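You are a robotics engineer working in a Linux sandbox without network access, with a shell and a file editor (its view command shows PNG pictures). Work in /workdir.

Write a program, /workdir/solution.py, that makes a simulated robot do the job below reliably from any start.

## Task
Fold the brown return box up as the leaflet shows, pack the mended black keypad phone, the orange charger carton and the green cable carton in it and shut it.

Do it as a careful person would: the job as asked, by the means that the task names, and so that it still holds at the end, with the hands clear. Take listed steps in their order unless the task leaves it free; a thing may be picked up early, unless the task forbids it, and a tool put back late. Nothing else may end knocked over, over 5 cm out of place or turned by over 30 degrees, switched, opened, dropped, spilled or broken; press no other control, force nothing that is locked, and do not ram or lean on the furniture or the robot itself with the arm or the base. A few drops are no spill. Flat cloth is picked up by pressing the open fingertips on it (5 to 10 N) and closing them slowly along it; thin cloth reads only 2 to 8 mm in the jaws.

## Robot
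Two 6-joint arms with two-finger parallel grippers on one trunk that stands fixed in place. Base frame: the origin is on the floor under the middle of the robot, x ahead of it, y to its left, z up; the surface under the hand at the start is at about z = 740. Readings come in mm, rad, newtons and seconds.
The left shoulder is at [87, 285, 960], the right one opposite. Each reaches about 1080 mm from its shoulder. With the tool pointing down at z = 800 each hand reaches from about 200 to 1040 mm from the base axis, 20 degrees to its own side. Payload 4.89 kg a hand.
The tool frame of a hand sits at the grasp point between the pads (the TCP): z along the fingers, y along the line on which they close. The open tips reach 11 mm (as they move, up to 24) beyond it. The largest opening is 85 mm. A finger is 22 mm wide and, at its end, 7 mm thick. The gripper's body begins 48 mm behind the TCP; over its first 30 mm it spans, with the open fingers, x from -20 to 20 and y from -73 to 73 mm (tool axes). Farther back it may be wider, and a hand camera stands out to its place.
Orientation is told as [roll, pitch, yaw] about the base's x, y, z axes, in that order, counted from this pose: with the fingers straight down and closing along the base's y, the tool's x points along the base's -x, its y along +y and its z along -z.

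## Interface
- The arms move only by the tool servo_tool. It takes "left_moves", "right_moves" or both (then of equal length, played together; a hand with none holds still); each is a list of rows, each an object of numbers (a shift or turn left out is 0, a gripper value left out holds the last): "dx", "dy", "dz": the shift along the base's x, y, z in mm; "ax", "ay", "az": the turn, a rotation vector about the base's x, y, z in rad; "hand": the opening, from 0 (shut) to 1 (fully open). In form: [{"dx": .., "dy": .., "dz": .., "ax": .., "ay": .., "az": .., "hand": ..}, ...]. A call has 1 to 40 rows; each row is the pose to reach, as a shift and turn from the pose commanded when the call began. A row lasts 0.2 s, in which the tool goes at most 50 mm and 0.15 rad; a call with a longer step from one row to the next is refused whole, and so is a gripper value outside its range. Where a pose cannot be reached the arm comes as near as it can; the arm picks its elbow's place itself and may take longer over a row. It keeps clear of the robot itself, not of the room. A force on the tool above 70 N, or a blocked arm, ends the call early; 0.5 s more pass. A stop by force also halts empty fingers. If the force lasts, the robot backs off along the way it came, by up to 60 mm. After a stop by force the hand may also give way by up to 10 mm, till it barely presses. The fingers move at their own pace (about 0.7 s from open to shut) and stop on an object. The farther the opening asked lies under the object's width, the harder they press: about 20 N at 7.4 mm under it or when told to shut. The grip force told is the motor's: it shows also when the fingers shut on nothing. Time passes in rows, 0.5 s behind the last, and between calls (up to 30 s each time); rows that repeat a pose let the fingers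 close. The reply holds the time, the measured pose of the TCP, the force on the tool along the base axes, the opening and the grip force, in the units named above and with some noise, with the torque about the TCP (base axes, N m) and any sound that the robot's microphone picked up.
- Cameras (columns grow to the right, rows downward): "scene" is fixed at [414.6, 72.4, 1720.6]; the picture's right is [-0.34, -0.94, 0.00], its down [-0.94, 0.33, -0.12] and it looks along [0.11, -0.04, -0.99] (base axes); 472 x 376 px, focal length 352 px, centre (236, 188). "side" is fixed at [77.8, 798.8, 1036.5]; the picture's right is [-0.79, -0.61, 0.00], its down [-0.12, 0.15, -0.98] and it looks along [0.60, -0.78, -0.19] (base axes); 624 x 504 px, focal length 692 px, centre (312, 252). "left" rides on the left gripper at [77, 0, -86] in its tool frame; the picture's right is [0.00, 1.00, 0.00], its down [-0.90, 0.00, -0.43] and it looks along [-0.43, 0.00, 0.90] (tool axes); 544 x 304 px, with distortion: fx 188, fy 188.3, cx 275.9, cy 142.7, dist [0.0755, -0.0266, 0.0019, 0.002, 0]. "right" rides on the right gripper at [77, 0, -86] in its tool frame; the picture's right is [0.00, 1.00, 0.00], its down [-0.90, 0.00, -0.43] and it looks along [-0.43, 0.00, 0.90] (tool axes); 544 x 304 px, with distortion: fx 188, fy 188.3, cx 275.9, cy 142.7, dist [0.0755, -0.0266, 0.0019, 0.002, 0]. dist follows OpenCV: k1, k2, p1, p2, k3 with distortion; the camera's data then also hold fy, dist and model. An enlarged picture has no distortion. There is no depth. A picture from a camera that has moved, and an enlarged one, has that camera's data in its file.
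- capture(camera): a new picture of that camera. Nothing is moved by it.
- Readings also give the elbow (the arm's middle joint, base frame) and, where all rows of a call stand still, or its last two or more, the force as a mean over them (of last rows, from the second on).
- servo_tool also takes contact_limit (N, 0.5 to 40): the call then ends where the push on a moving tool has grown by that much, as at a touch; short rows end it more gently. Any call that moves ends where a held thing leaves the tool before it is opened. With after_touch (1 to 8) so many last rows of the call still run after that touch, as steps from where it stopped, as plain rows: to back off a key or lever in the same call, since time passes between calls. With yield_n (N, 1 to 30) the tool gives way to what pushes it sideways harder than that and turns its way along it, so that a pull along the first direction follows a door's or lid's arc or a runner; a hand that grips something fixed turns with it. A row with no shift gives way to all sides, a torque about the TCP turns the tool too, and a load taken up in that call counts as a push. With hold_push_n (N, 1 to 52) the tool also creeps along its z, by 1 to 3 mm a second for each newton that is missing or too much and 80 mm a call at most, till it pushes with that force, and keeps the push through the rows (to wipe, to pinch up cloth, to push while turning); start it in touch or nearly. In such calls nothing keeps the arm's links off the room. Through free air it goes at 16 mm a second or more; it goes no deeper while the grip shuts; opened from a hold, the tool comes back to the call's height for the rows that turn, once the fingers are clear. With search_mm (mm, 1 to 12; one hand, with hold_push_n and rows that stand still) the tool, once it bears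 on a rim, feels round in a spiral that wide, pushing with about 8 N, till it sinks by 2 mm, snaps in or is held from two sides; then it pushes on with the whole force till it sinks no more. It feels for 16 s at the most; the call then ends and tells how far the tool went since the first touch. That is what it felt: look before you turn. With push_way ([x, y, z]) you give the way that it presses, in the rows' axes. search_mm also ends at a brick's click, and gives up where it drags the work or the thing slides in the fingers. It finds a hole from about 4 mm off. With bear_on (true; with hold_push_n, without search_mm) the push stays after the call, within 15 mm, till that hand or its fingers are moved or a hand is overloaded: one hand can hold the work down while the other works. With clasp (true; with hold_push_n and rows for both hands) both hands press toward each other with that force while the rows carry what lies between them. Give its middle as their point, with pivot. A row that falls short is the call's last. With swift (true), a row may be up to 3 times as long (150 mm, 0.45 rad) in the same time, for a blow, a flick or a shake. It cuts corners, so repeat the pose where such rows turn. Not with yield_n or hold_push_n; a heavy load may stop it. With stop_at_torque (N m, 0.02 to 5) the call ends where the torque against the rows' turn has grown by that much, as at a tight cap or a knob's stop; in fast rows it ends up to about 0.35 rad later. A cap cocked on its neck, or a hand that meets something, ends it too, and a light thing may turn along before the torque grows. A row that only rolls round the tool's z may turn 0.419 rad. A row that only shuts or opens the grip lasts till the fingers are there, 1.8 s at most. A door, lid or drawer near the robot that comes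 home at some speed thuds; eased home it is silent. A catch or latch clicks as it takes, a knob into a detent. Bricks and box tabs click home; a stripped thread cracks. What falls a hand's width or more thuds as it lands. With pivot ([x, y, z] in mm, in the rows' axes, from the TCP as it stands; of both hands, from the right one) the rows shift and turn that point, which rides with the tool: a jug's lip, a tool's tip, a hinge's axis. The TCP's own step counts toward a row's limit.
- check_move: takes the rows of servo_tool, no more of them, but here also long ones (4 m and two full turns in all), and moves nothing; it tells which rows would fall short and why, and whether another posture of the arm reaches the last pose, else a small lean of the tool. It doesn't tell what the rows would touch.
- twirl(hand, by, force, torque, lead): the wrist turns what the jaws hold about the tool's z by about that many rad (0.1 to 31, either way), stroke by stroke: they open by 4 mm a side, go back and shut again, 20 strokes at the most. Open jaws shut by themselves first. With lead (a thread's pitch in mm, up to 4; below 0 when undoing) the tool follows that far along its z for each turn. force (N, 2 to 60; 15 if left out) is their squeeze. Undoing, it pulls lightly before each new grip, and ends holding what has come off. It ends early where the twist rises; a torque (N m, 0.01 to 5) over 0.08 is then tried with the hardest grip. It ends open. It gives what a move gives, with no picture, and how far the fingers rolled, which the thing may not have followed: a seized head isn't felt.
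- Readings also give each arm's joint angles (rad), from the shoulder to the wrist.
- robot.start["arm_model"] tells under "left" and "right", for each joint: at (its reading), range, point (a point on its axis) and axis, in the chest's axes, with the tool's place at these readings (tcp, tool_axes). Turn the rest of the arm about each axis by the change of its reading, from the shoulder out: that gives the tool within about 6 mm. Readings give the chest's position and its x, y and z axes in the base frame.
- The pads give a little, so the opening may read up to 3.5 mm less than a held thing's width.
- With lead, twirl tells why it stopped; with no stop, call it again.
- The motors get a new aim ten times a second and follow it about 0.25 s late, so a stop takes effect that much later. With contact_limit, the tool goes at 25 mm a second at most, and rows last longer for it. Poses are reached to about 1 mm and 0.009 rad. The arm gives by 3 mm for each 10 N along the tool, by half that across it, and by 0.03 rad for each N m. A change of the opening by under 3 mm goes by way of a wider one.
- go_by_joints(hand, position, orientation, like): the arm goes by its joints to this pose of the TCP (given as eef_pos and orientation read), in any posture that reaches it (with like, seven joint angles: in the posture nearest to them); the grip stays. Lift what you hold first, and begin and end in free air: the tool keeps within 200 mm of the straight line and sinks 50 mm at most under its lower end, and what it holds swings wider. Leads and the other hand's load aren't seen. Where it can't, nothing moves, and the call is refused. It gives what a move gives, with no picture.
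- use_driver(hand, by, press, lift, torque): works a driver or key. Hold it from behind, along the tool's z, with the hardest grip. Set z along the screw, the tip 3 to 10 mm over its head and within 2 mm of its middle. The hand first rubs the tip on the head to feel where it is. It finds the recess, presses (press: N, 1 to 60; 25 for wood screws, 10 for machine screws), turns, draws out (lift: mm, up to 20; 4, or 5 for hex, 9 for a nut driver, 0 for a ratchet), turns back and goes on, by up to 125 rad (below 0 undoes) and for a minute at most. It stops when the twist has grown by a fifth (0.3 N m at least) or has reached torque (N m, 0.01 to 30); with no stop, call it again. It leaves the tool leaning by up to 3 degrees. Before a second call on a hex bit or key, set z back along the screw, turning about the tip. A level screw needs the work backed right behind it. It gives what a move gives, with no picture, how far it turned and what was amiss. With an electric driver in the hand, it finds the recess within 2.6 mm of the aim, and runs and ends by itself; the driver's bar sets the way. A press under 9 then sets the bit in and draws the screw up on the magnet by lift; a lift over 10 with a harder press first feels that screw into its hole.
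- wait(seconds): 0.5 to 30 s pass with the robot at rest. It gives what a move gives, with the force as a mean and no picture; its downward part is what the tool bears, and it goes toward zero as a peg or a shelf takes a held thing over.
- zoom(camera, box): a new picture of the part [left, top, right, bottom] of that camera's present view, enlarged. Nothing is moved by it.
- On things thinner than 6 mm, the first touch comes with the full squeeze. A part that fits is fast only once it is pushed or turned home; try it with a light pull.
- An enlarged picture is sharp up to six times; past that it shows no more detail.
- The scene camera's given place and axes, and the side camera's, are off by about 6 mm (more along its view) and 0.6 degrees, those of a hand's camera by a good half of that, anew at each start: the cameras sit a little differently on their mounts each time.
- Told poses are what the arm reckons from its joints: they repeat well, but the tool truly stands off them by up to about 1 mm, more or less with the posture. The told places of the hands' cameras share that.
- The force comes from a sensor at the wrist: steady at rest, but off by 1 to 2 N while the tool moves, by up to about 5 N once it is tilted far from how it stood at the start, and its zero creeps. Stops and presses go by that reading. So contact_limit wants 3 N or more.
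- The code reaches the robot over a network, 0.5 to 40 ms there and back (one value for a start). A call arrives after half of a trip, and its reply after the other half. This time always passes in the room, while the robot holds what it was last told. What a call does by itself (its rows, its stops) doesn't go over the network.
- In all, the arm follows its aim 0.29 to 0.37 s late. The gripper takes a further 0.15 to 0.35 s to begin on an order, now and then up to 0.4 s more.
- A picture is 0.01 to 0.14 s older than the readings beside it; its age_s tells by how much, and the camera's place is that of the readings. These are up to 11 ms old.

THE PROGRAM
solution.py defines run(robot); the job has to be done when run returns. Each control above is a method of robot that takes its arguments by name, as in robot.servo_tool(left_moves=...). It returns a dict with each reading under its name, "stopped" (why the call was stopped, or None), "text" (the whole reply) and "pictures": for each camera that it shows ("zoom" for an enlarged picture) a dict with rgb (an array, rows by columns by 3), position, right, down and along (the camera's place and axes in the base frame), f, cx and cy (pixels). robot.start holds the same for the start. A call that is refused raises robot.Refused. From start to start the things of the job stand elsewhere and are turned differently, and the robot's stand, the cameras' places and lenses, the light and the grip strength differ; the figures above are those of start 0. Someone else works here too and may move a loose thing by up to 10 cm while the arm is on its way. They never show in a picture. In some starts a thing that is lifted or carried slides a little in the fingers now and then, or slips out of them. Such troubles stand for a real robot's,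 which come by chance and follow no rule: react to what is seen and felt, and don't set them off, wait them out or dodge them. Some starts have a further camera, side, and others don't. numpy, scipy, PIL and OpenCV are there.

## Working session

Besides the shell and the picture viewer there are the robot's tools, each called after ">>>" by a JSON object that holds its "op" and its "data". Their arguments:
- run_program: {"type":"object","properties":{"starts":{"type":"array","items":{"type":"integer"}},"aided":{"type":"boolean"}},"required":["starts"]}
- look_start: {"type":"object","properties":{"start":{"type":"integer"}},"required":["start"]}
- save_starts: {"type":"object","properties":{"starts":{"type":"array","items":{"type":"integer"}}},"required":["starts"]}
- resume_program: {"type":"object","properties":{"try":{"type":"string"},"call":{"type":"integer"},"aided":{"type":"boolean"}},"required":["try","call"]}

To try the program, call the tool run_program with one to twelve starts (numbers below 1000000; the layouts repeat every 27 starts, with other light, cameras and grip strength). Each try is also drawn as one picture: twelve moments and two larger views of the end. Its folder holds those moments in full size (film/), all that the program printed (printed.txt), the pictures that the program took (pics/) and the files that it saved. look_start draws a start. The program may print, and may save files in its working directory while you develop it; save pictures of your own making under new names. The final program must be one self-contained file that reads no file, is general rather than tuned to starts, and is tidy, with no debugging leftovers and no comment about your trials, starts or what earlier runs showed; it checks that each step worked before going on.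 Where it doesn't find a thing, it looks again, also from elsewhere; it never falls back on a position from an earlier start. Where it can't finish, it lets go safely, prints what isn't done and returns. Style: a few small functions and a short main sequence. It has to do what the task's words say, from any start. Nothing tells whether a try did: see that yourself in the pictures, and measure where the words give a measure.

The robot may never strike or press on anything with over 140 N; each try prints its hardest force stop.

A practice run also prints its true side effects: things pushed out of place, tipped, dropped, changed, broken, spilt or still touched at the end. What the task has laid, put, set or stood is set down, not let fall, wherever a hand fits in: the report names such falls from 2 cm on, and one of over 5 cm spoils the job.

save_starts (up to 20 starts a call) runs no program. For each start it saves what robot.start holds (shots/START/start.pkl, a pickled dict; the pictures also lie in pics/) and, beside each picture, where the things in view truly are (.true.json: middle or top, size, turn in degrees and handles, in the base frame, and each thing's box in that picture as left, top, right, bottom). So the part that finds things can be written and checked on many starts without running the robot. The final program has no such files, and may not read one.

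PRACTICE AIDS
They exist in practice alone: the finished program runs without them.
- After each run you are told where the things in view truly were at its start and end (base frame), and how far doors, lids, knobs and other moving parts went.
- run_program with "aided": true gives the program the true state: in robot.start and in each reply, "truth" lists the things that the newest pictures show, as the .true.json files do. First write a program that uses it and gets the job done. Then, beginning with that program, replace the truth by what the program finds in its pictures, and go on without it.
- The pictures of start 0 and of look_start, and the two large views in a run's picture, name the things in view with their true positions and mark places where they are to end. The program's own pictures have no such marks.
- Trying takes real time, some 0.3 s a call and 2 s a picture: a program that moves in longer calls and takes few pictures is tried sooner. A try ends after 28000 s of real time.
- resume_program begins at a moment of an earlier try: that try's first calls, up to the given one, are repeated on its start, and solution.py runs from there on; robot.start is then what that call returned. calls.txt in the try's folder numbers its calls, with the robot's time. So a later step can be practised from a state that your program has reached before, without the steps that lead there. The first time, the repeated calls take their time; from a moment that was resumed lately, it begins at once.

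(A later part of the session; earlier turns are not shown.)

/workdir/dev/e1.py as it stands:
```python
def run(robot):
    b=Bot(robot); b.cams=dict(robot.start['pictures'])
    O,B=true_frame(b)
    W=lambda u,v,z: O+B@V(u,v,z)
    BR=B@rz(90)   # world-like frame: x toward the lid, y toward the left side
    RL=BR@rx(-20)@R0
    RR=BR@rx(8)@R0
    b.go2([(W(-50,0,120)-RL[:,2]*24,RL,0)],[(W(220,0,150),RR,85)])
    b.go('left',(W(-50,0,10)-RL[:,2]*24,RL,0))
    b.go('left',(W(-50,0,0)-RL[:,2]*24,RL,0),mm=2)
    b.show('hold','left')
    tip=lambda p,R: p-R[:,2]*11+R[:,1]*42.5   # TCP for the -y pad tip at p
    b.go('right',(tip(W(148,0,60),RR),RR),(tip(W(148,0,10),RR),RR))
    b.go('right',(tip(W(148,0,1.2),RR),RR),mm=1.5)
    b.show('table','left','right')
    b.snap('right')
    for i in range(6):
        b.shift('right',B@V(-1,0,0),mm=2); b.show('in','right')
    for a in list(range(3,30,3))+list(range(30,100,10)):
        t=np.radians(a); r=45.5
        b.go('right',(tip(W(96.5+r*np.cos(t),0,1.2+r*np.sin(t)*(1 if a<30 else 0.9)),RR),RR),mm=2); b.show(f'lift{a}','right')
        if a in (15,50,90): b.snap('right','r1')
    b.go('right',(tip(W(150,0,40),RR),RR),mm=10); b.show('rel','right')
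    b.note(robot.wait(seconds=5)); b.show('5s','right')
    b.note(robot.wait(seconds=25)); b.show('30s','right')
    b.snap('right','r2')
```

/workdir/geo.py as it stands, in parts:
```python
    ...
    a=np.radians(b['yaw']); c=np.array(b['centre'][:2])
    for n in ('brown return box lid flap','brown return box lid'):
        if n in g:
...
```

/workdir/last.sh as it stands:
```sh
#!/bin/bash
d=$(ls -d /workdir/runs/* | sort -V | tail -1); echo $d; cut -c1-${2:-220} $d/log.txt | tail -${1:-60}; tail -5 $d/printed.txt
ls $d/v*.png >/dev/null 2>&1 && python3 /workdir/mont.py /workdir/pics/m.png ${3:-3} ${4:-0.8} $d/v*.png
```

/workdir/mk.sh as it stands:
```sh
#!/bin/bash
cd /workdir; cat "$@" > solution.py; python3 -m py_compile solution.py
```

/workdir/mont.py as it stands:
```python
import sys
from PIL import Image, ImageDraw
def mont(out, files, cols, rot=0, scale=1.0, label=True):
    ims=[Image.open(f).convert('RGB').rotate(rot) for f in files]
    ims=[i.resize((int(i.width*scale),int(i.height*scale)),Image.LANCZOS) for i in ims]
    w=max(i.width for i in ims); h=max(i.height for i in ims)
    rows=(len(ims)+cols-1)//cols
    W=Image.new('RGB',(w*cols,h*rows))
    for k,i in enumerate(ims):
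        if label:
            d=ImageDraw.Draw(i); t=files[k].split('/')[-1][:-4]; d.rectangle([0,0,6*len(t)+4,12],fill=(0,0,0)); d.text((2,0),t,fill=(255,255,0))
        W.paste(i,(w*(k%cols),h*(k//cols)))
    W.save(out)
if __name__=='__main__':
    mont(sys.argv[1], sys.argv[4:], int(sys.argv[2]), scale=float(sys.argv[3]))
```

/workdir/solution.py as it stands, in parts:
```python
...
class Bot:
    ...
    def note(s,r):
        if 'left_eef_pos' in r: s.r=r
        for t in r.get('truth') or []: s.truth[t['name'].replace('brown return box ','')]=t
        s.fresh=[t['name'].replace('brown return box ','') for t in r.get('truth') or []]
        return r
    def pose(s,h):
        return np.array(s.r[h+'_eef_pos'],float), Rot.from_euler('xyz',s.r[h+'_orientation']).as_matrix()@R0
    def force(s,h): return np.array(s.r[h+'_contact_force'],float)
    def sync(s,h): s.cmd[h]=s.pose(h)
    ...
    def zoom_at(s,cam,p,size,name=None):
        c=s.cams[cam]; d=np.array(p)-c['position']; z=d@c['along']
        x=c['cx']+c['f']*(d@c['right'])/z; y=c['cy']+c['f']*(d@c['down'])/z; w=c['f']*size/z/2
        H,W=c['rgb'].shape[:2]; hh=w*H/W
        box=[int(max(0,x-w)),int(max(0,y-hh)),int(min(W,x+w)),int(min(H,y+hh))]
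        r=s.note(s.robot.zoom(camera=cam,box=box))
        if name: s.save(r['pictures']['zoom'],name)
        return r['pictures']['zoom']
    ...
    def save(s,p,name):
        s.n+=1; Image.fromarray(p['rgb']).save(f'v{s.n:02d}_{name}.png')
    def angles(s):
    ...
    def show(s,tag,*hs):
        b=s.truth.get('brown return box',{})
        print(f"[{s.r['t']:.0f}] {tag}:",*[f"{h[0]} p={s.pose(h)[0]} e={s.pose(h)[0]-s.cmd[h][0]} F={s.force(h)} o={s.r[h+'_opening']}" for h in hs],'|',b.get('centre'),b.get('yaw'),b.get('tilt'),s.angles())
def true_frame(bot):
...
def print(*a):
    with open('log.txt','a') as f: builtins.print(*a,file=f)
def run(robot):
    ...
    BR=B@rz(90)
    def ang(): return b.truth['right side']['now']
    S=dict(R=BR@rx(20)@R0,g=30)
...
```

```bash
cd /workdir
cat > dev/mock.py <<'EOF'
"""Offline kinematic stand-in for the robot: reach, joint limits and clearances."""
import pickle, numpy as np, sys
from scipy.spatial.transform import Rotation as Rot
R0=np.diag([-1.,1,-1])
def tip_len(g): return float(np.interp(g,[0,20,40,60,85],[24,23.8,22,18.5,11]))
def seg(a,b,r,n=None):
    a=np.array(a,float); b=np.array(b,float); n=n or max(2,int(np.linalg.norm(b-a)/r*1.2)+1)
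    return [[*(a+(b-a)*t),r] for t in np.linspace(0,1,n)]
def hand_spheres(g):
    t=tip_len(g); S=[]; k=g/85
    for s in (-1,1):
        for x in (-7,0,7): S+=seg((x,s*(g/2+4),t-4),(x,s*(g/2+4),t-34),4)
        for x in (-7,7):
            S+=seg((x,s*(g/2+9),t-36),(x,s*(g/2+25.5),t-51),6.5)
            S+=seg((x,s*(g/2+25.5),t-51),(x,s*(55.5+6.6*k),-64-24*k),6.5)
        for x in (-13,0,13): S+=seg((x,s*(g/2+7.5),t-44.5),(x,s*13,-77),6.5)
        S+=seg((0,s*(55.5+6.6*k),-64-24*k),(0,s*30,-84),9)
        S+=seg((0,s*14,-95),(0,s*14,-110),29)
    S+=seg((0,0,-112),(0,0,-190),43)
    S+=[[82,0,-97,21]]+seg((75,0,-105),(40,0,-130),8)+[[-50,0,-125,20]]
    return np.array(S)
class Arm:
    def __init__(s,m,chest):
        s.idx=[0,1,3,4,5,6]; s.at=np.array(m['at'])[s.idx]; s.rng=np.array(m['range'])[s.idx]
        s.P=np.array(m['point'])[s.idx]+chest; s.A=np.array(m['axis'])[s.idx]; s.A/=np.linalg.norm(s.A,axis=1)[:,None]
        s.tcp=np.array(m['tcp'])+chest; s.R=np.array(m['tool_axes']).T; s.q=s.at.copy()
    def fk(s,q):
        R=np.eye(3); t=np.zeros(3); P=[];A=[]
        for i in range(6):
            p=R@s.P[i]+t; a=R@s.A[i]; P.append(p); A.append(a)
            Q=Rot.from_rotvec(a*(q[i]-s.at[i])).as_matrix(); R=Q@R; t=Q@(t-p)+p
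        return R@s.tcp+t,R@s.R,np.array(P),np.array(A)
    def ik(s,p,R):
        q=s.q.copy()
        for _ in range(30):
            x,Q,P,A=s.fk(q); e=np.r_[p-x,300*Rot.from_matrix(R@Q.T).as_rotvec()]
            if np.abs(e).max()<0.05: break
            J=np.r_[np.cross(A,x-P).T,300*A.T]
            q=np.clip(q+np.clip(np.linalg.solve(J.T@J+25*np.eye(6),J.T@e),-.3,.3),*s.rng.T)
        s.q=q; return np.abs(e).max()
    def spheres(s,g):
        x,R,P,A=s.fk(s.q); H=hand_spheres(g); H=np.c_[H[:,:3]@R.T+x,H[:,3]]
        w2=x-R[:,2]*242; z=R[:,2]; a=(P[4]-w2)/np.linalg.norm(P[4]-w2); b=(P[4]-P[3])/np.linalg.norm(P[4]-P[3])
        L=seg(w2+z*45,w2-z*25,43)+seg(w2,P[4]+a*25,43)+seg(P[4],P[3]-b*20,45)+seg(P[3],P[2],45)+seg(P[2],P[2]+b*130,60)+seg(P[2]+b*135,P[1],58)
        return H,np.array(L)
def gap(A,B):
    D=np.linalg.norm(A[:,None,:3]-B[None,:,:3],axis=2)-A[:,None,3]-B[None,:,3]
    i,j=np.unravel_index(D.argmin(),D.shape); return D[i,j],A[i,:3]
class Refused(Exception): pass
class Mock:
    Refused=Refused
    def __init__(s,n,truth=None,verbose=True):
        s.start=pickle.load(open(f'/workdir/shots/{n}/start.pkl','rb')); s.t=0; s.calls=0; s.verbose=verbose
        if truth: s.start['truth']=truth
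        ch=np.array(s.start['chest position']); s.arm={h:Arm(s.start['arm_model'][h],ch) for h in ('left','right')}
        s.cmd={h:(np.array(s.start[h+'_eef_pos']),R0.copy()) for h in s.arm}; s.g={h:85. for h in s.arm}
        s.extra=None; s.tag=''; s.worst=(1e9,'')
    def reply(s,stopped=None):
        r=dict(stopped=stopped,t=s.t,text='',pictures={})
        for h,(p,R) in s.cmd.items():
            r[h+'_eef_pos']=list(p); r[h+'_orientation']=list(Rot.from_matrix(R@R0.T).as_euler('xyz')); r[h+'_contact_force']=[0,0,0]
            r[h+'_wrist_torque']=[0,0,0]; r[h+'_opening']=s.g[h]; r[h+'_grip_force']=0; r[h+'_joint angles']=list(np.insert(s.arm[h].q,2,0))
        return r
    def servo_tool(s,left_moves=None,right_moves=None,contact_limit=None,swift=False,**kw):
        mv={h:m for h,m in (('left',left_moves),('right',right_moves)) if m}; c0=dict(s.cmd); s.calls+=1
        n=len(next(iter(mv.values()))); assert n<=40 and all(len(m)==n for m in mv.values())
        mg=(1e9,0); low=1e9; err=0; stopped=None; ex=(1e9,'')
        for i in range(n):
            dt=0.2
            for h,m in mv.items():
                r=m[i]; p=c0[h][0]+[r.get(k,0) for k in('dx','dy','dz')]; R=Rot.from_rotvec([r.get(k,0) for k in('ax','ay','az')]).as_matrix()@c0[h][1]
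                d=np.linalg.norm(p-s.cmd[h][0]); rv=Rot.from_matrix(R@s.cmd[h][1].T).as_rotvec(); a=np.linalg.norm(rv); k=3 if swift else 1
                roll=d<1e-6 and np.linalg.norm(np.cross(rv,R[:,2]))<1e-6
                if d>50*k+1e-6 or a>(0.419 if roll else 0.15*k)+1e-6: raise Refused(f'step {d} {a}')
                if contact_limit: dt=max(dt,d/25)
                if 'hand' in r: s.g[h]=r['hand']*85
                s.cmd[h]=(p,R); err=max(err,s.arm[h].ik(p,R))
            s.t+=dt
            S={h:s.arm[h].spheres(s.g[h]) for h in s.arm}
            g=gap(np.r_[S['left'][0],S['left'][1]],np.r_[S['right'][0],S['right'][1]])
            if g[0]<mg[0]: mg=g
            for h in mv:
                A=np.r_[S[h][0],S[h][1]]; big=A[A[:,3]>4.5]; low=min(low,(big[:,2]-big[:,3]).min()-740)
                if s.extra:
                    e=s.extra(A)
                    if e[0]<ex[0]: ex=e
                if contact_limit and (A[:,2]-A[:,3]).min()<740.4 and mv[h][-1].get('dz',0)<-1: stopped='touch'
            if stopped: break
        s.t+=0.5
        if mg[0]<s.worst[0]: s.worst=(mg[0],s.tag)
        lim=min(min((a.q-a.rng[:,0]).min(),(a.rng[:,1]-a.q).min()) for a in s.arm.values())
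        flag=(' HANDS' if mg[0]<10 else '')+(' REACH' if err>1 else '')+(' LOW' if low<6 else '')+(' LIMIT' if lim<0.1 else '')+(' THING' if ex[0]<3 else '')
        if s.verbose or flag: print(f'{s.calls:3d} t={s.t:5.1f} {s.tag:22s} {"".join(h[0] for h in mv):2s} n={n:2d} gap={mg[0]:4.0f} low={low:4.0f} lim={lim:.2f} w2={[round(float(a.q[4]),2) for a in s.arm.values()]}'+(f' ex={ex[0]:.0f} {ex[1]}' if s.extra else '')+flag)
        return s.reply(stopped)
    def wait(s,seconds): s.t+=seconds; return s.reply()
    def capture(s,camera): return dict(stopped=None,text='',pictures={camera:s.start['pictures'][camera]})
    def zoom(s,camera,box): return dict(stopped=None,text='',pictures={'zoom':s.start['pictures'][camera]})
EOF
python3 - <<'EOF'
import json,glob,numpy as np,pickle,cv2
# blue table extent per layout
for s in range(27):
    d=pickle.load(open(f'/workdir/shots/{s}/start.pkl','rb')); c=d['pictures']['scene']
    xs=np.arange(100,1150,3.); ys=np.arange(-600,600,3.); X,Y=np.meshgrid(xs,ys,indexing='ij')
    P=np.stack([X,Y,0*X+740],-1)-c['position']; z=P@c['along']
    im=cv2.remap(c['rgb'],(c['cx']+c['f']*(P@c['right'])/z-.5).astype('f4'),(c['cy']+c['f']*(P@c['down'])/z-.5).astype('f4'),cv2.INTER_LINEAR).astype(float)
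    m=((im[...,2]-im[...,0])/(im.sum(-1)+1)>0.07).astype('u1'); m=cv2.morphologyEx(m,cv2.MORPH_OPEN,np.ones((3,3)))
    n,l,st,_=cv2.connectedComponentsWithStats(m); k=1+st[1:,4].argmax()
    pts=np.c_[X[l==k],Y[l==k]].astype('f4'); r=cv2.minAreaRect(pts); bx=cv2.boxPoints(r); bx=bx[np.argsort(bx[:,0])]; f=bx[:2][np.argsort(-bx[:2,1])]
    print(s,'front-left',f[0].round(),'front-right',f[1].round(),'size',np.round(r[1]))
EOF
```

```text
0 front-left [316. 411.] front-right [ 316. -171.] size [582. 720.]
1 front-left [212. 220.] front-right [ 411. -482.] size [721. 730.]
2 front-left [226. 165.] front-right [ 226. -318.] size [483. 723.]
3 front-left [328. 325.] front-right [ 325. -264.] size [589. 729.]
4 front-left [325. 387.] front-right [ 325. -195.] size [582. 714.]
5 front-left [777. 339.] front-right [879. 217.] size [191. 159.]
6 front-left [266. 350.] front-right [ 271. -216.] size [699. 567.]
7 front-left [233. 379.] front-right [ 227. -209.] size [588. 729.]
8 front-left [360. 298.] front-right [ 365. -374.] size [717. 672.]
9 front-left [181. 501.] front-right [ 181. -255.] size [756. 720.]
10 front-left [226. 411.] front-right [ 226. -165.] size [576. 528.]
11 front-left [334. 231.] front-right [ 334. -357.] size [588. 717.]
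12 front-left [340. 222.] front-right [ 340. -354.] size [576. 714.]
13 front-left [ 100. -450.] front-right [ 100. -600.] size [150. 201.]
14 front-left [217. 306.] front-right [ 217. -276.] size [711. 582.]
15 front-left [379. 378.] front-right [ 379. -204.] size [708. 582.]
16 front-left [178. 309.] front-right [ 178. -375.] size [684. 537.]
17 front-left [724. 479.] front-right [ 467. -200.] size [726. 370.]
18 front-left [376. 378.] front-right [ 376. -210.] size [588. 720.]
19 front-left [100. 597.] front-right [ 100. -162.] size [759. 795.]
20 front-left [332. 431.] front-right [ 335. -160.] size [731. 591.]
21 front-left [609. 203.] front-right [ 617. -372.] size [477. 576.]
22 front-left [325. 381.] front-right [ 329. -201.] size [720. 582.]
23 front-left [332. 428.] front-right [ 325. -152.] size [580. 717.]
24 front-left [382. 249.] front-right [ 382. -324.] size [573. 708.]
25 front-left [910. 593.] front-right [865. 440.] size [160. 181.]
26 front-left [274. 261.] front-right [ 274. -318.] size [711. 579.]
```

```bash
cd /workdir; cat > dev/core.py <<'EOF'
import cv2
import numpy as np
from scipy.spatial.transform import Rotation

SIDE = {"left": 1, "right": -1}
OTHER = {"left": "right", "right": "left"}
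DOWN = np.diag([-1.0, 1.0, -1.0])   # the tool's axes at orientation [0, 0, 0]
OPEN = 85.0


class Failed(Exception):
    """A step could not be done."""


def vec(*xs):
    return np.array(xs, float)


def turn(x=0.0, y=0.0, z=0.0):
    """Rotation matrix of a rotation vector given in degrees."""
    return Rotation.from_rotvec([x, y, z], degrees=True).as_matrix()


def tip_reach(gap):
    """How far the fingertips stand beyond the TCP at this opening."""
    return float(np.interp(gap, [0, 20, 40, 60, 85], [24, 24, 22.3, 18.8, 11]))


class Frame:
    """A level frame on the table. For the box: x toward the lid, y to the left."""

    def __init__(self, origin, yaw):
        self.origin, self.yaw, self.axes = vec(*origin), yaw, turn(z=yaw)

    def world(self, p):
        return np.asarray(p, float) @ self.axes.T + self.origin

    def local(self, p):
        return (np.asarray(p, float) - self.origin) @ self.axes

    def pose(self, tip, yaw=0.0, lean=(0, 0), gap=0.0, finger=(0, 0)):
        """Hand pose that puts a fingertip at `tip`: that on the side `finger`, else the middle of both.
        The hand's body leans by so many degrees toward x and y."""
        axes = turn(-lean[1], lean[0]) @ turn(z=yaw) @ DOWN
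        offset = vec(0, np.sign(axes[:2, 1] @ finger) * gap / 2, tip_reach(gap))
        return self.world(vec(*tip) - axes @ offset), self.axes @ axes, gap


class Arms:
    """Both arms, moved through lists of poses (position, axes, opening)."""

    def __init__(self, robot):
        self.robot, self.state = robot, robot.start
        self.aim = {hand: self.pose(hand) for hand in SIDE}

    def pose(self, hand):
        axes = Rotation.from_euler("xyz", self.state[hand + "_orientation"]).as_matrix() @ DOWN
        return vec(*self.state[hand + "_eef_pos"]), axes, self.state[hand + "_opening"]

    def force(self, hand):
        return vec(*self.state[hand + "_contact_force"])

    def wait(self, seconds):
        self.state = self.robot.wait(seconds=seconds)

    def steps(self, hand, poses, speed):
        """The way through the poses, cut into rows of 0.2 s at `speed` mm/s."""
        rows, (p, axes, _) = [], self.aim[hand]
        for q, new_axes, gap in poses:
            spin = Rotation.from_matrix(new_axes @ axes.T).as_rotvec()
            n = max(1, int(np.ceil(max(np.linalg.norm(q - p) / (0.2 * speed), np.linalg.norm(spin) / 0.14) - 0.01)))
            rows += [(p + (q - p) * i / n, Rotation.from_rotvec(spin * i / n).as_matrix() @ axes, gap)
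                     for i in range(1, n + 1)]
            p, axes = q, new_axes
        return rows

    def move(self, ways, speed=230.0, **options):
        """Moves each hand of `ways` through its poses. Returns why it stopped early, or None."""
        rows = {hand: self.steps(hand, poses, speed) for hand, poses in ways.items()}
        count = max(map(len, rows.values()))
        for first in range(0, count, 40):
            moves = {}
            for hand, way in rows.items():
                part = (way + way[-1:] * count)[first:min(first + 40, count)]
                moves[hand + "_moves"] = [self.row(hand, pose) for pose in part]
                self.aim[hand] = part[-1]
            self.state = self.robot.servo_tool(**moves, **options)
            if self.state["stopped"]:
                for hand in ways:
                    self.aim[hand] = (*self.pose(hand)[:2], self.aim[hand][2])
                return self.state["stopped"]
        return None

    def row(self, hand, pose):
        p, axes, _ = self.aim[hand]
        numbers = [*(pose[0] - p), *Rotation.from_matrix(pose[1] @ axes.T).as_rotvec(), np.clip(pose[2] / OPEN, 0, 1)]
        return dict(zip(("dx", "dy", "dz", "ax", "ay", "az", "hand"), map(float, numbers)))

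    def go(self, hand, *poses, **options):
        return self.move({hand: poses}, **options)

    def shifted(self, hand, by, gap=None):
        p, axes, old_gap = self.aim[hand]
        return p + by, axes, old_gap if gap is None else gap

EOF
cat > dev/dbg.py <<'EOF'
import time, builtins
from PIL import Image
np.set_printoptions(precision=1, suppress=True, linewidth=200)
def print(*a):
    with open('log.txt','a') as f: builtins.print(*a,file=f)
SHORT={'left side':'LS','right side':'RS','left front ear':'LFE','right front ear':'RFE','left back ear':'LBE','right back ear':'RBE','front wall':'FW','wall top':'WT','inner wall':'IW','back wall':'BW','lid':'LID','lid flap':'FL','left lid wing':'LW','right lid wing':'RW'}
class Spy:
    """wraps the robot: keeps the truth, logs stops and sounds"""
    def __init__(s,robot):
        s._r=robot; s.start=robot.start; s.Refused=robot.Refused; s.truth={}; s.fresh=[]; s.cams={}; s.n=0; s.calls=0; s.t0=time.time(); s.note(robot.start)
    def note(s,r):
        s.fresh=[]
        for t in r.get('truth') or []:
            n=t['name'].replace('brown return box ',''); s.truth[n]=t; s.fresh.append(n)
        for c,p in (r.get('pictures') or {}).items():
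            if c!='zoom': s.cams[c]=p
        if r.get('stopped') and 'as much as was asked' not in r['stopped']: print('   STOP',r['stopped'][:200])
        for l in r.get('text','').split('\n'):
            if any(w in l for w in ('sound','click','thud','heard','crack')): print('   SOUND',l[:200])
        if 'left_eef_pos' in r: s.last=r
        return r
    def __getattr__(s,name):
        f=getattr(s._r,name)
        def g(*a,**k):
            s.calls+=1
            return s.note(f(*a,**k))
        return g
def log(arms,box,tag,*hands):
    s=arms.robot
    if hasattr(s._r,'tag'): s._r.tag='after '+tag; return
    b=s.truth.get('brown return box'); out=f"#{s.calls} t{arms.state['t']:.0f} {tag}:"
    for h in hands: out+=f" {h[0]} e={(arms.pose(h)[0]-arms.aim[h][0])@box.axes} F={arms.force(h)@box.axes} g={arms.pose(h)[2]:.0f}"
    if b and 'brown return box' in s.fresh: out+=f" | {box.local(b['centre'])[:2]} {(b['yaw']+90-box.yaw+180)%360-180:.0f} {b['tilt']}"
    out+=' '+' '.join(f"{v}={s.truth[k]['now']:.0f}" for k,v in SHORT.items() if k in s.fresh and abs(s.truth[k]['now'])>=1)
    print(out)
def shot(arms,cam,name,at=None,size=330):
    s=arms.robot
    if hasattr(s._r,'tag'): return
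    if at is None or cam in SIDE or cam not in s.cams: p=s.capture(camera=cam)['pictures'][cam]
    if at is not None:
        c=s.cams[cam]; d=np.array(at)-c['position']; z=d@c['along']
        x=c['cx']+c['f']*(d@c['right'])/z; y=c['cy']+c['f']*(d@c['down'])/z; w=c['f']*size/z/2
        H,W=c['rgb'].shape[:2]; hh=w*H/W
        p=s.zoom(camera=cam,box=[int(max(0,x-w)),int(max(0,y-hh)),int(min(W,x+w)),int(min(H,y+hh))])['pictures']['zoom']
    if name: s.n+=1; Image.fromarray(p['rgb']).save(f'v{s.n:02d}_{name}.png')
def true_box(robot):
    T=robot.truth; b=T['brown return box']; c=vec(*b['centre'][:2]); a=b['yaw']+90
    return Frame((c[0],c[1],740),a)
EOF
cat > dev/fold1.py <<'EOF'

FLOOR_X, FLOOR_Y, WALL = 61.5, 96.5, 47.0
EAR_X = 58.2


def hold_down(arms, hand, box, spot, yaw, lean, gap=0.0, via=()):
    """Presses the card to the table with the fingertips."""
    at = lambda z: box.pose((*spot, z), yaw, lean, gap)
    arms.go(hand, *via, at(90), at(14))
    arms.go(hand, at(-1.5), speed=40)
    log(arms, box, 'hold', hand)


def catch_edge(arms, hand, box, edge, out, yaw):
    """Sets a pad on the table and presses it against the card's edge. Returns the pad's offset from the edge (along out, up)."""
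    out = vec(*out)
    at = lambda d, z: box.pose((*(vec(*edge) + d * out), z), yaw, 3 * out, OPEN, out)
    arms.go(hand, at(5, 70), at(5, 5))
    arms.go(hand, at(5, -4), speed=10, contact_limit=3)
    low = arms.pose(hand)[0][2] - at(5, 0)[0][2] - 0.5
    before = arms.force(hand)
    arms.go(hand, at(5, low), at(-3, low), speed=20)
    push = (arms.force(hand) - before) @ box.axes[:, :2] @ out
    log(arms, box, f'edge low={low:.1f} push={push:.1f}', hand)
    return -3 + (push - 8) / 2.5, low


def swing(box, hinge, out, yaw, gap, path):
    """Poses of the outer pad's tip round a crease, for (angle, radius, lean outward) of each."""
    out = vec(*out)
    return [box.pose((*(vec(*hinge[:2]) + out * r * np.cos(np.radians(a))), hinge[2] + r * np.sin(np.radians(a))),
                     yaw, lean * out, gap, out) for a, r, lean in path]


def fold_side(arms, hand, box):
    s = SIDE[hand]
    bite, low = catch_edge(arms, hand, box, (0, s * (FLOOR_Y + WALL)), (0, s), 0)
    r = WALL + bite
    hinge = (0, s * FLOOR_Y, low + 0.5)
    rise = [(a, r, 3) for a in (0, 5, 10, 15, 20)] + [(30, r, 10), (40, r, 17), (50, r - 1, 24), (60, r - 3, 30), (70, 39, 30), (80, 38, 30)]
    arms.go(hand, *swing(box, hinge, (0, s), 0, OPEN, rise), speed=40)
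    log(arms, box, 'side80', hand)
    hinge = (0, s * FLOOR_Y, 2.5)
    over = [(a, 38, 25) for a in range(90, 136, 15)]
    arms.go(hand, *swing(box, hinge, (0, s), 0, OPEN, over), speed=60)
    log(arms, box, 'side135', hand)
    arms.wait(4)
    arms.go(hand, *swing(box, hinge, (0, s), 0, OPEN, [(120, 39, 25), (100, 40, 25), (80, 41, 25), (60, 44, 25), (62, 90, 15)]), speed=120)
    log(arms, box, 'side done', hand)


def fold_ear(arms, hand, box, end):
    """Sweeps one finger round the ear's crease, then pinches the ear against the side."""
    s, gap, z = SIDE[hand], 50.0, 14.0
    def at(angle, z=z):
        a = np.radians(angle)
        return box.pose((end * (EAR_X + 34 * np.cos(a)), s * (100 + 4 - 33 * np.sin(a)), z), 0, (0, 0), gap, (0, -s))
    start = lambda z: box.pose((end * (EAR_X + 34), s * 128, z), 0, (0, 0), gap, (0, -s))
    arms.go(hand, start(75), start(z))
    pinch = lambda gap, z=z: box.pose((end * (EAR_X - 27), s * 98, z), 0, (0, 0), gap)
    arms.go(hand, *[at(a) for a in range(0, 121, 20)], pinch(gap), speed=90)
    log(arms, box, 'ear swept', hand)
    arms.go(hand, (*pinch(gap)[:2], 7.0))
    log(arms, box, 'ear pinched', hand)
    arms.go(hand, (*pinch(gap)[:2], 24.0))
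    arms.go(hand, pinch(24.0, 75))
    log(arms, box, 'ear done', hand)


def hold_floor(arms, hand, box):
    s = SIDE[hand]
    hold_down(arms, hand, box, (0, s * 35), -90 * s, (0, s * 15), 20)


def stand_off(hand, box):
    return box.pose((0, SIDE[hand] * 170, 110), 0, (0, SIDE[hand] * 3), OPEN)


def swap(arms, box, holder):
    """The holder lets go, and the other hand takes its place."""
    s = SIDE[holder]
    up = arms.shifted(holder, vec(0, 0, 80))
    ready = box.pose((0, -s * 70, 100), 90 * s, (0, -s * 15), 20)
    arms.move({holder: [up, stand_off(holder, box)], OTHER[holder]: [ready]})
    hold_floor(arms, OTHER[holder], box)

EOF
cat > dev/m1.py <<'EOF'
def run(robot):
    robot=Spy(robot); arms=Arms(robot); box=true_box(robot)
    arms.move({'right':[stand_off('right',box)],'left':[box.pose((0,70,100),-90,(0,15),20)]})
    hold_floor(arms,'left',box)
    shot(arms,'right',None)
    fold_side(arms,'right',box)
    swap(arms,box,'left')
    shot(arms,'left',None)
    fold_side(arms,'left',box)
    for end in (1,-1): fold_ear(arms,'left',box,end)
    shot(arms,'left','l')
    swap(arms,box,'right')
    shot(arms,'right',None)
    for end in (1,-1): fold_ear(arms,'right',box,end)
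    arms.move({'left':[arms.shifted('left',vec(0,0,80)),box.pose((0,170,230),0,(0,10),0)],'right':[box.pose((0,-170,230),0,(0,-10),OPEN)]})
    shot(arms,'side','side',box.world((0,0,20)))
    shot(arms,'scene','scene',box.world((0,0,20)))
    log(arms,box,'end')
    print('real',time.time()-robot.t0)
EOF
cat > dry.py <<'EOF'
import sys,json,builtins,os
sys.path.insert(0,'/workdir/dev'); os.chdir('/tmp')
from mock import *
n=int(sys.argv[1]); verbose=len(sys.argv)>2 and sys.argv[2]=='v'
truth=json.load(open(f'/workdir/shots/{n}/pics/000_scene.true.json'))['things']
G={}; exec(open('/workdir/solution.py').read(),G)
m=Mock(n,truth,verbose); G['run'](m); print('time',round(m.t),'calls',m.calls,'worst gap',m.worst)
EOF
./mk.sh dev/core.py dev/dbg.py dev/fold1.py dev/m1.py; python3 dry.py 24 v | cut -c1-120
```

```text
  1 t=  2.9                        lr n=12 gap= 150 low= 127 lim=0.83 w2=[1.31, 1.52]
  2 t=  4.0                        l  n= 3 gap= 104 low=  41 lim=0.83 w2=[1.31, 1.52]
  3 t=  4.9                        l  n= 2 gap= 104 low=  25 lim=0.83 w2=[1.31, 1.52]
  4 t=  6.2 after hold             r  n= 4 gap=  44 low=  34 lim=0.84 w2=[1.31, 1.52]
  5 t=  7.3 after hold             r  n= 5 gap=  60 low=  29 lim=0.84 w2=[1.31, 1.52]
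  6 t=  8.4 after hold             r  n= 3 gap=  55 low=  28 lim=0.84 w2=[1.31, 1.52]
  7 t= 11.7 after edge low=-0.9 push=0.0 r  n=14 gap=  35 low=  29 lim=0.75 w2=[1.31, 1.08]
  8 t= 13.0 after side80           r  n= 4 gap=   6 low=  52 lim=0.84 w2=[1.31, 1.18] HANDS
  9 t= 18.7 after side135          r  n= 6 gap=   8 low=  59 lim=0.83 w2=[1.31, 1.33] HANDS
 10 t= 22.0 after side done        lr n=14 gap=  59 low=  65 lim=0.82 w2=[1.52, 1.34]
 11 t= 23.1 after side done        r  n= 3 gap= 104 low=  41 lim=0.82 w2=[1.52, 1.34]
 12 t= 24.0 after side done        r  n= 2 gap= 104 low=  25 lim=0.82 w2=[1.52, 1.34]
 13 t= 25.3 after hold             l  n= 4 gap=  44 low=  34 lim=0.83 w2=[1.52, 1.34]
 14 t= 26.4 after hold             l  n= 5 gap=  60 low=  29 lim=0.82 w2=[1.52, 1.34]
 15 t= 27.5 after hold             l  n= 3 gap=  55 low=  28 lim=0.83 w2=[1.52, 1.34]
 16 t= 30.8 after edge low=-0.9 push=0.0 l  n=14 gap=  35 low=  29 lim=0.75 w2=[1.05, 1.34]
 17 t= 32.1 after side80           l  n= 4 gap=   6 low=  52 lim=0.81 w2=[1.14, 1.34] HANDS
 18 t= 37.8 after side135          l  n= 6 gap=   8 low=  59 lim=0.82 w2=[1.31, 1.34] HANDS
 19 t= 39.3 after side done        l  n= 5 gap=  75 low=  44 lim=0.91 w2=[1.57, 1.34]
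 20 t= 41.6 after side done        l  n= 9 gap=  54 low=  44 lim=0.91 w2=[1.57, 1.34]
 21 t= 42.3 after ear swept        l  n= 1 gap=  63 low=  40 lim=0.91 w2=[1.57, 1.34]
 22 t= 43.0 after ear pinched      l  n= 1 gap=  59 low=  41 lim=0.91 w2=[1.57, 1.34]
 23 t= 43.9 after ear pinched      l  n= 2 gap=  45 low=  73 lim=0.91 w2=[1.57, 1.34]
 24 t= 45.4 after ear done         l  n= 5 gap=  56 low=  44 lim=0.55 w2=[1.57, 1.34]
 25 t= 47.7 after ear done         l  n= 9 gap=  54 low=  44 lim=0.78 w2=[1.57, 1.34]
 26 t= 48.4 after ear swept        l  n= 1 gap=  63 low=  40 lim=0.78 w2=[1.57, 1.34]
 27 t= 49.1 after ear pinched      l  n= 1 gap=  59 low=  41 lim=0.78 w2=[1.57, 1.34]
 28 t= 50.0 after ear pinched      l  n= 2 gap=  45 low=  73 lim=0.81 w2=[1.57, 1.34]
 29 t= 53.3 after ear done         lr n=14 gap=  49 low=  65 lim=0.83 w2=[1.31, 1.52]
 30 t= 54.4 after ear done         l  n= 3 gap= 104 low=  41 lim=0.83 w2=[1.31, 1.52]
 31 t= 55.3 after ear done         l  n= 2 gap= 104 low=  25 lim=0.83 w2=[1.31, 1.52]
 32 t= 56.8 after hold             r  n= 5 gap= 113 low=  44 lim=0.84 w2=[1.31, 1.57]
 33 t= 59.1 after hold             r  n= 9 gap=  54 low=  44 lim=0.84 w2=[1.31, 1.57]
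 34 t= 59.8 after ear swept        r  n= 1 gap=  63 low=  40 lim=0.84 w2=[1.31, 1.57]
 35 t= 60.5 after ear pinched      r  n= 1 gap=  59 low=  41 lim=0.84 w2=[1.31, 1.57]
 36 t= 61.4 after ear pinched      r  n= 2 gap=  45 low=  73 lim=0.84 w2=[1.31, 1.57]
 37 t= 62.9 after ear done         r  n= 5 gap=  56 low=  44 lim=0.63 w2=[1.31, 1.57]
 38 t= 65.2 after ear done         r  n= 9 gap=  54 low=  44 lim=0.84 w2=[1.31, 1.57]
 39 t= 65.9 after ear swept        r  n= 1 gap=  63 low=  40 lim=0.84 w2=[1.31, 1.57]
 40 t= 66.6 after ear pinched      r  n= 1 gap=  59 low=  41 lim=0.84 w2=[1.31, 1.57]
 41 t= 67.5 after ear pinched      r  n= 2 gap=  45 low=  73 lim=0.84 w2=[1.31, 1.57]
 42 t= 70.8 after ear done         lr n=14 gap=  53 low=  65 lim=0.93 w2=[1.4, 1.4]
time 71 calls 42 worst gap (np.float64(5.65209962706809), 'after side80')
```

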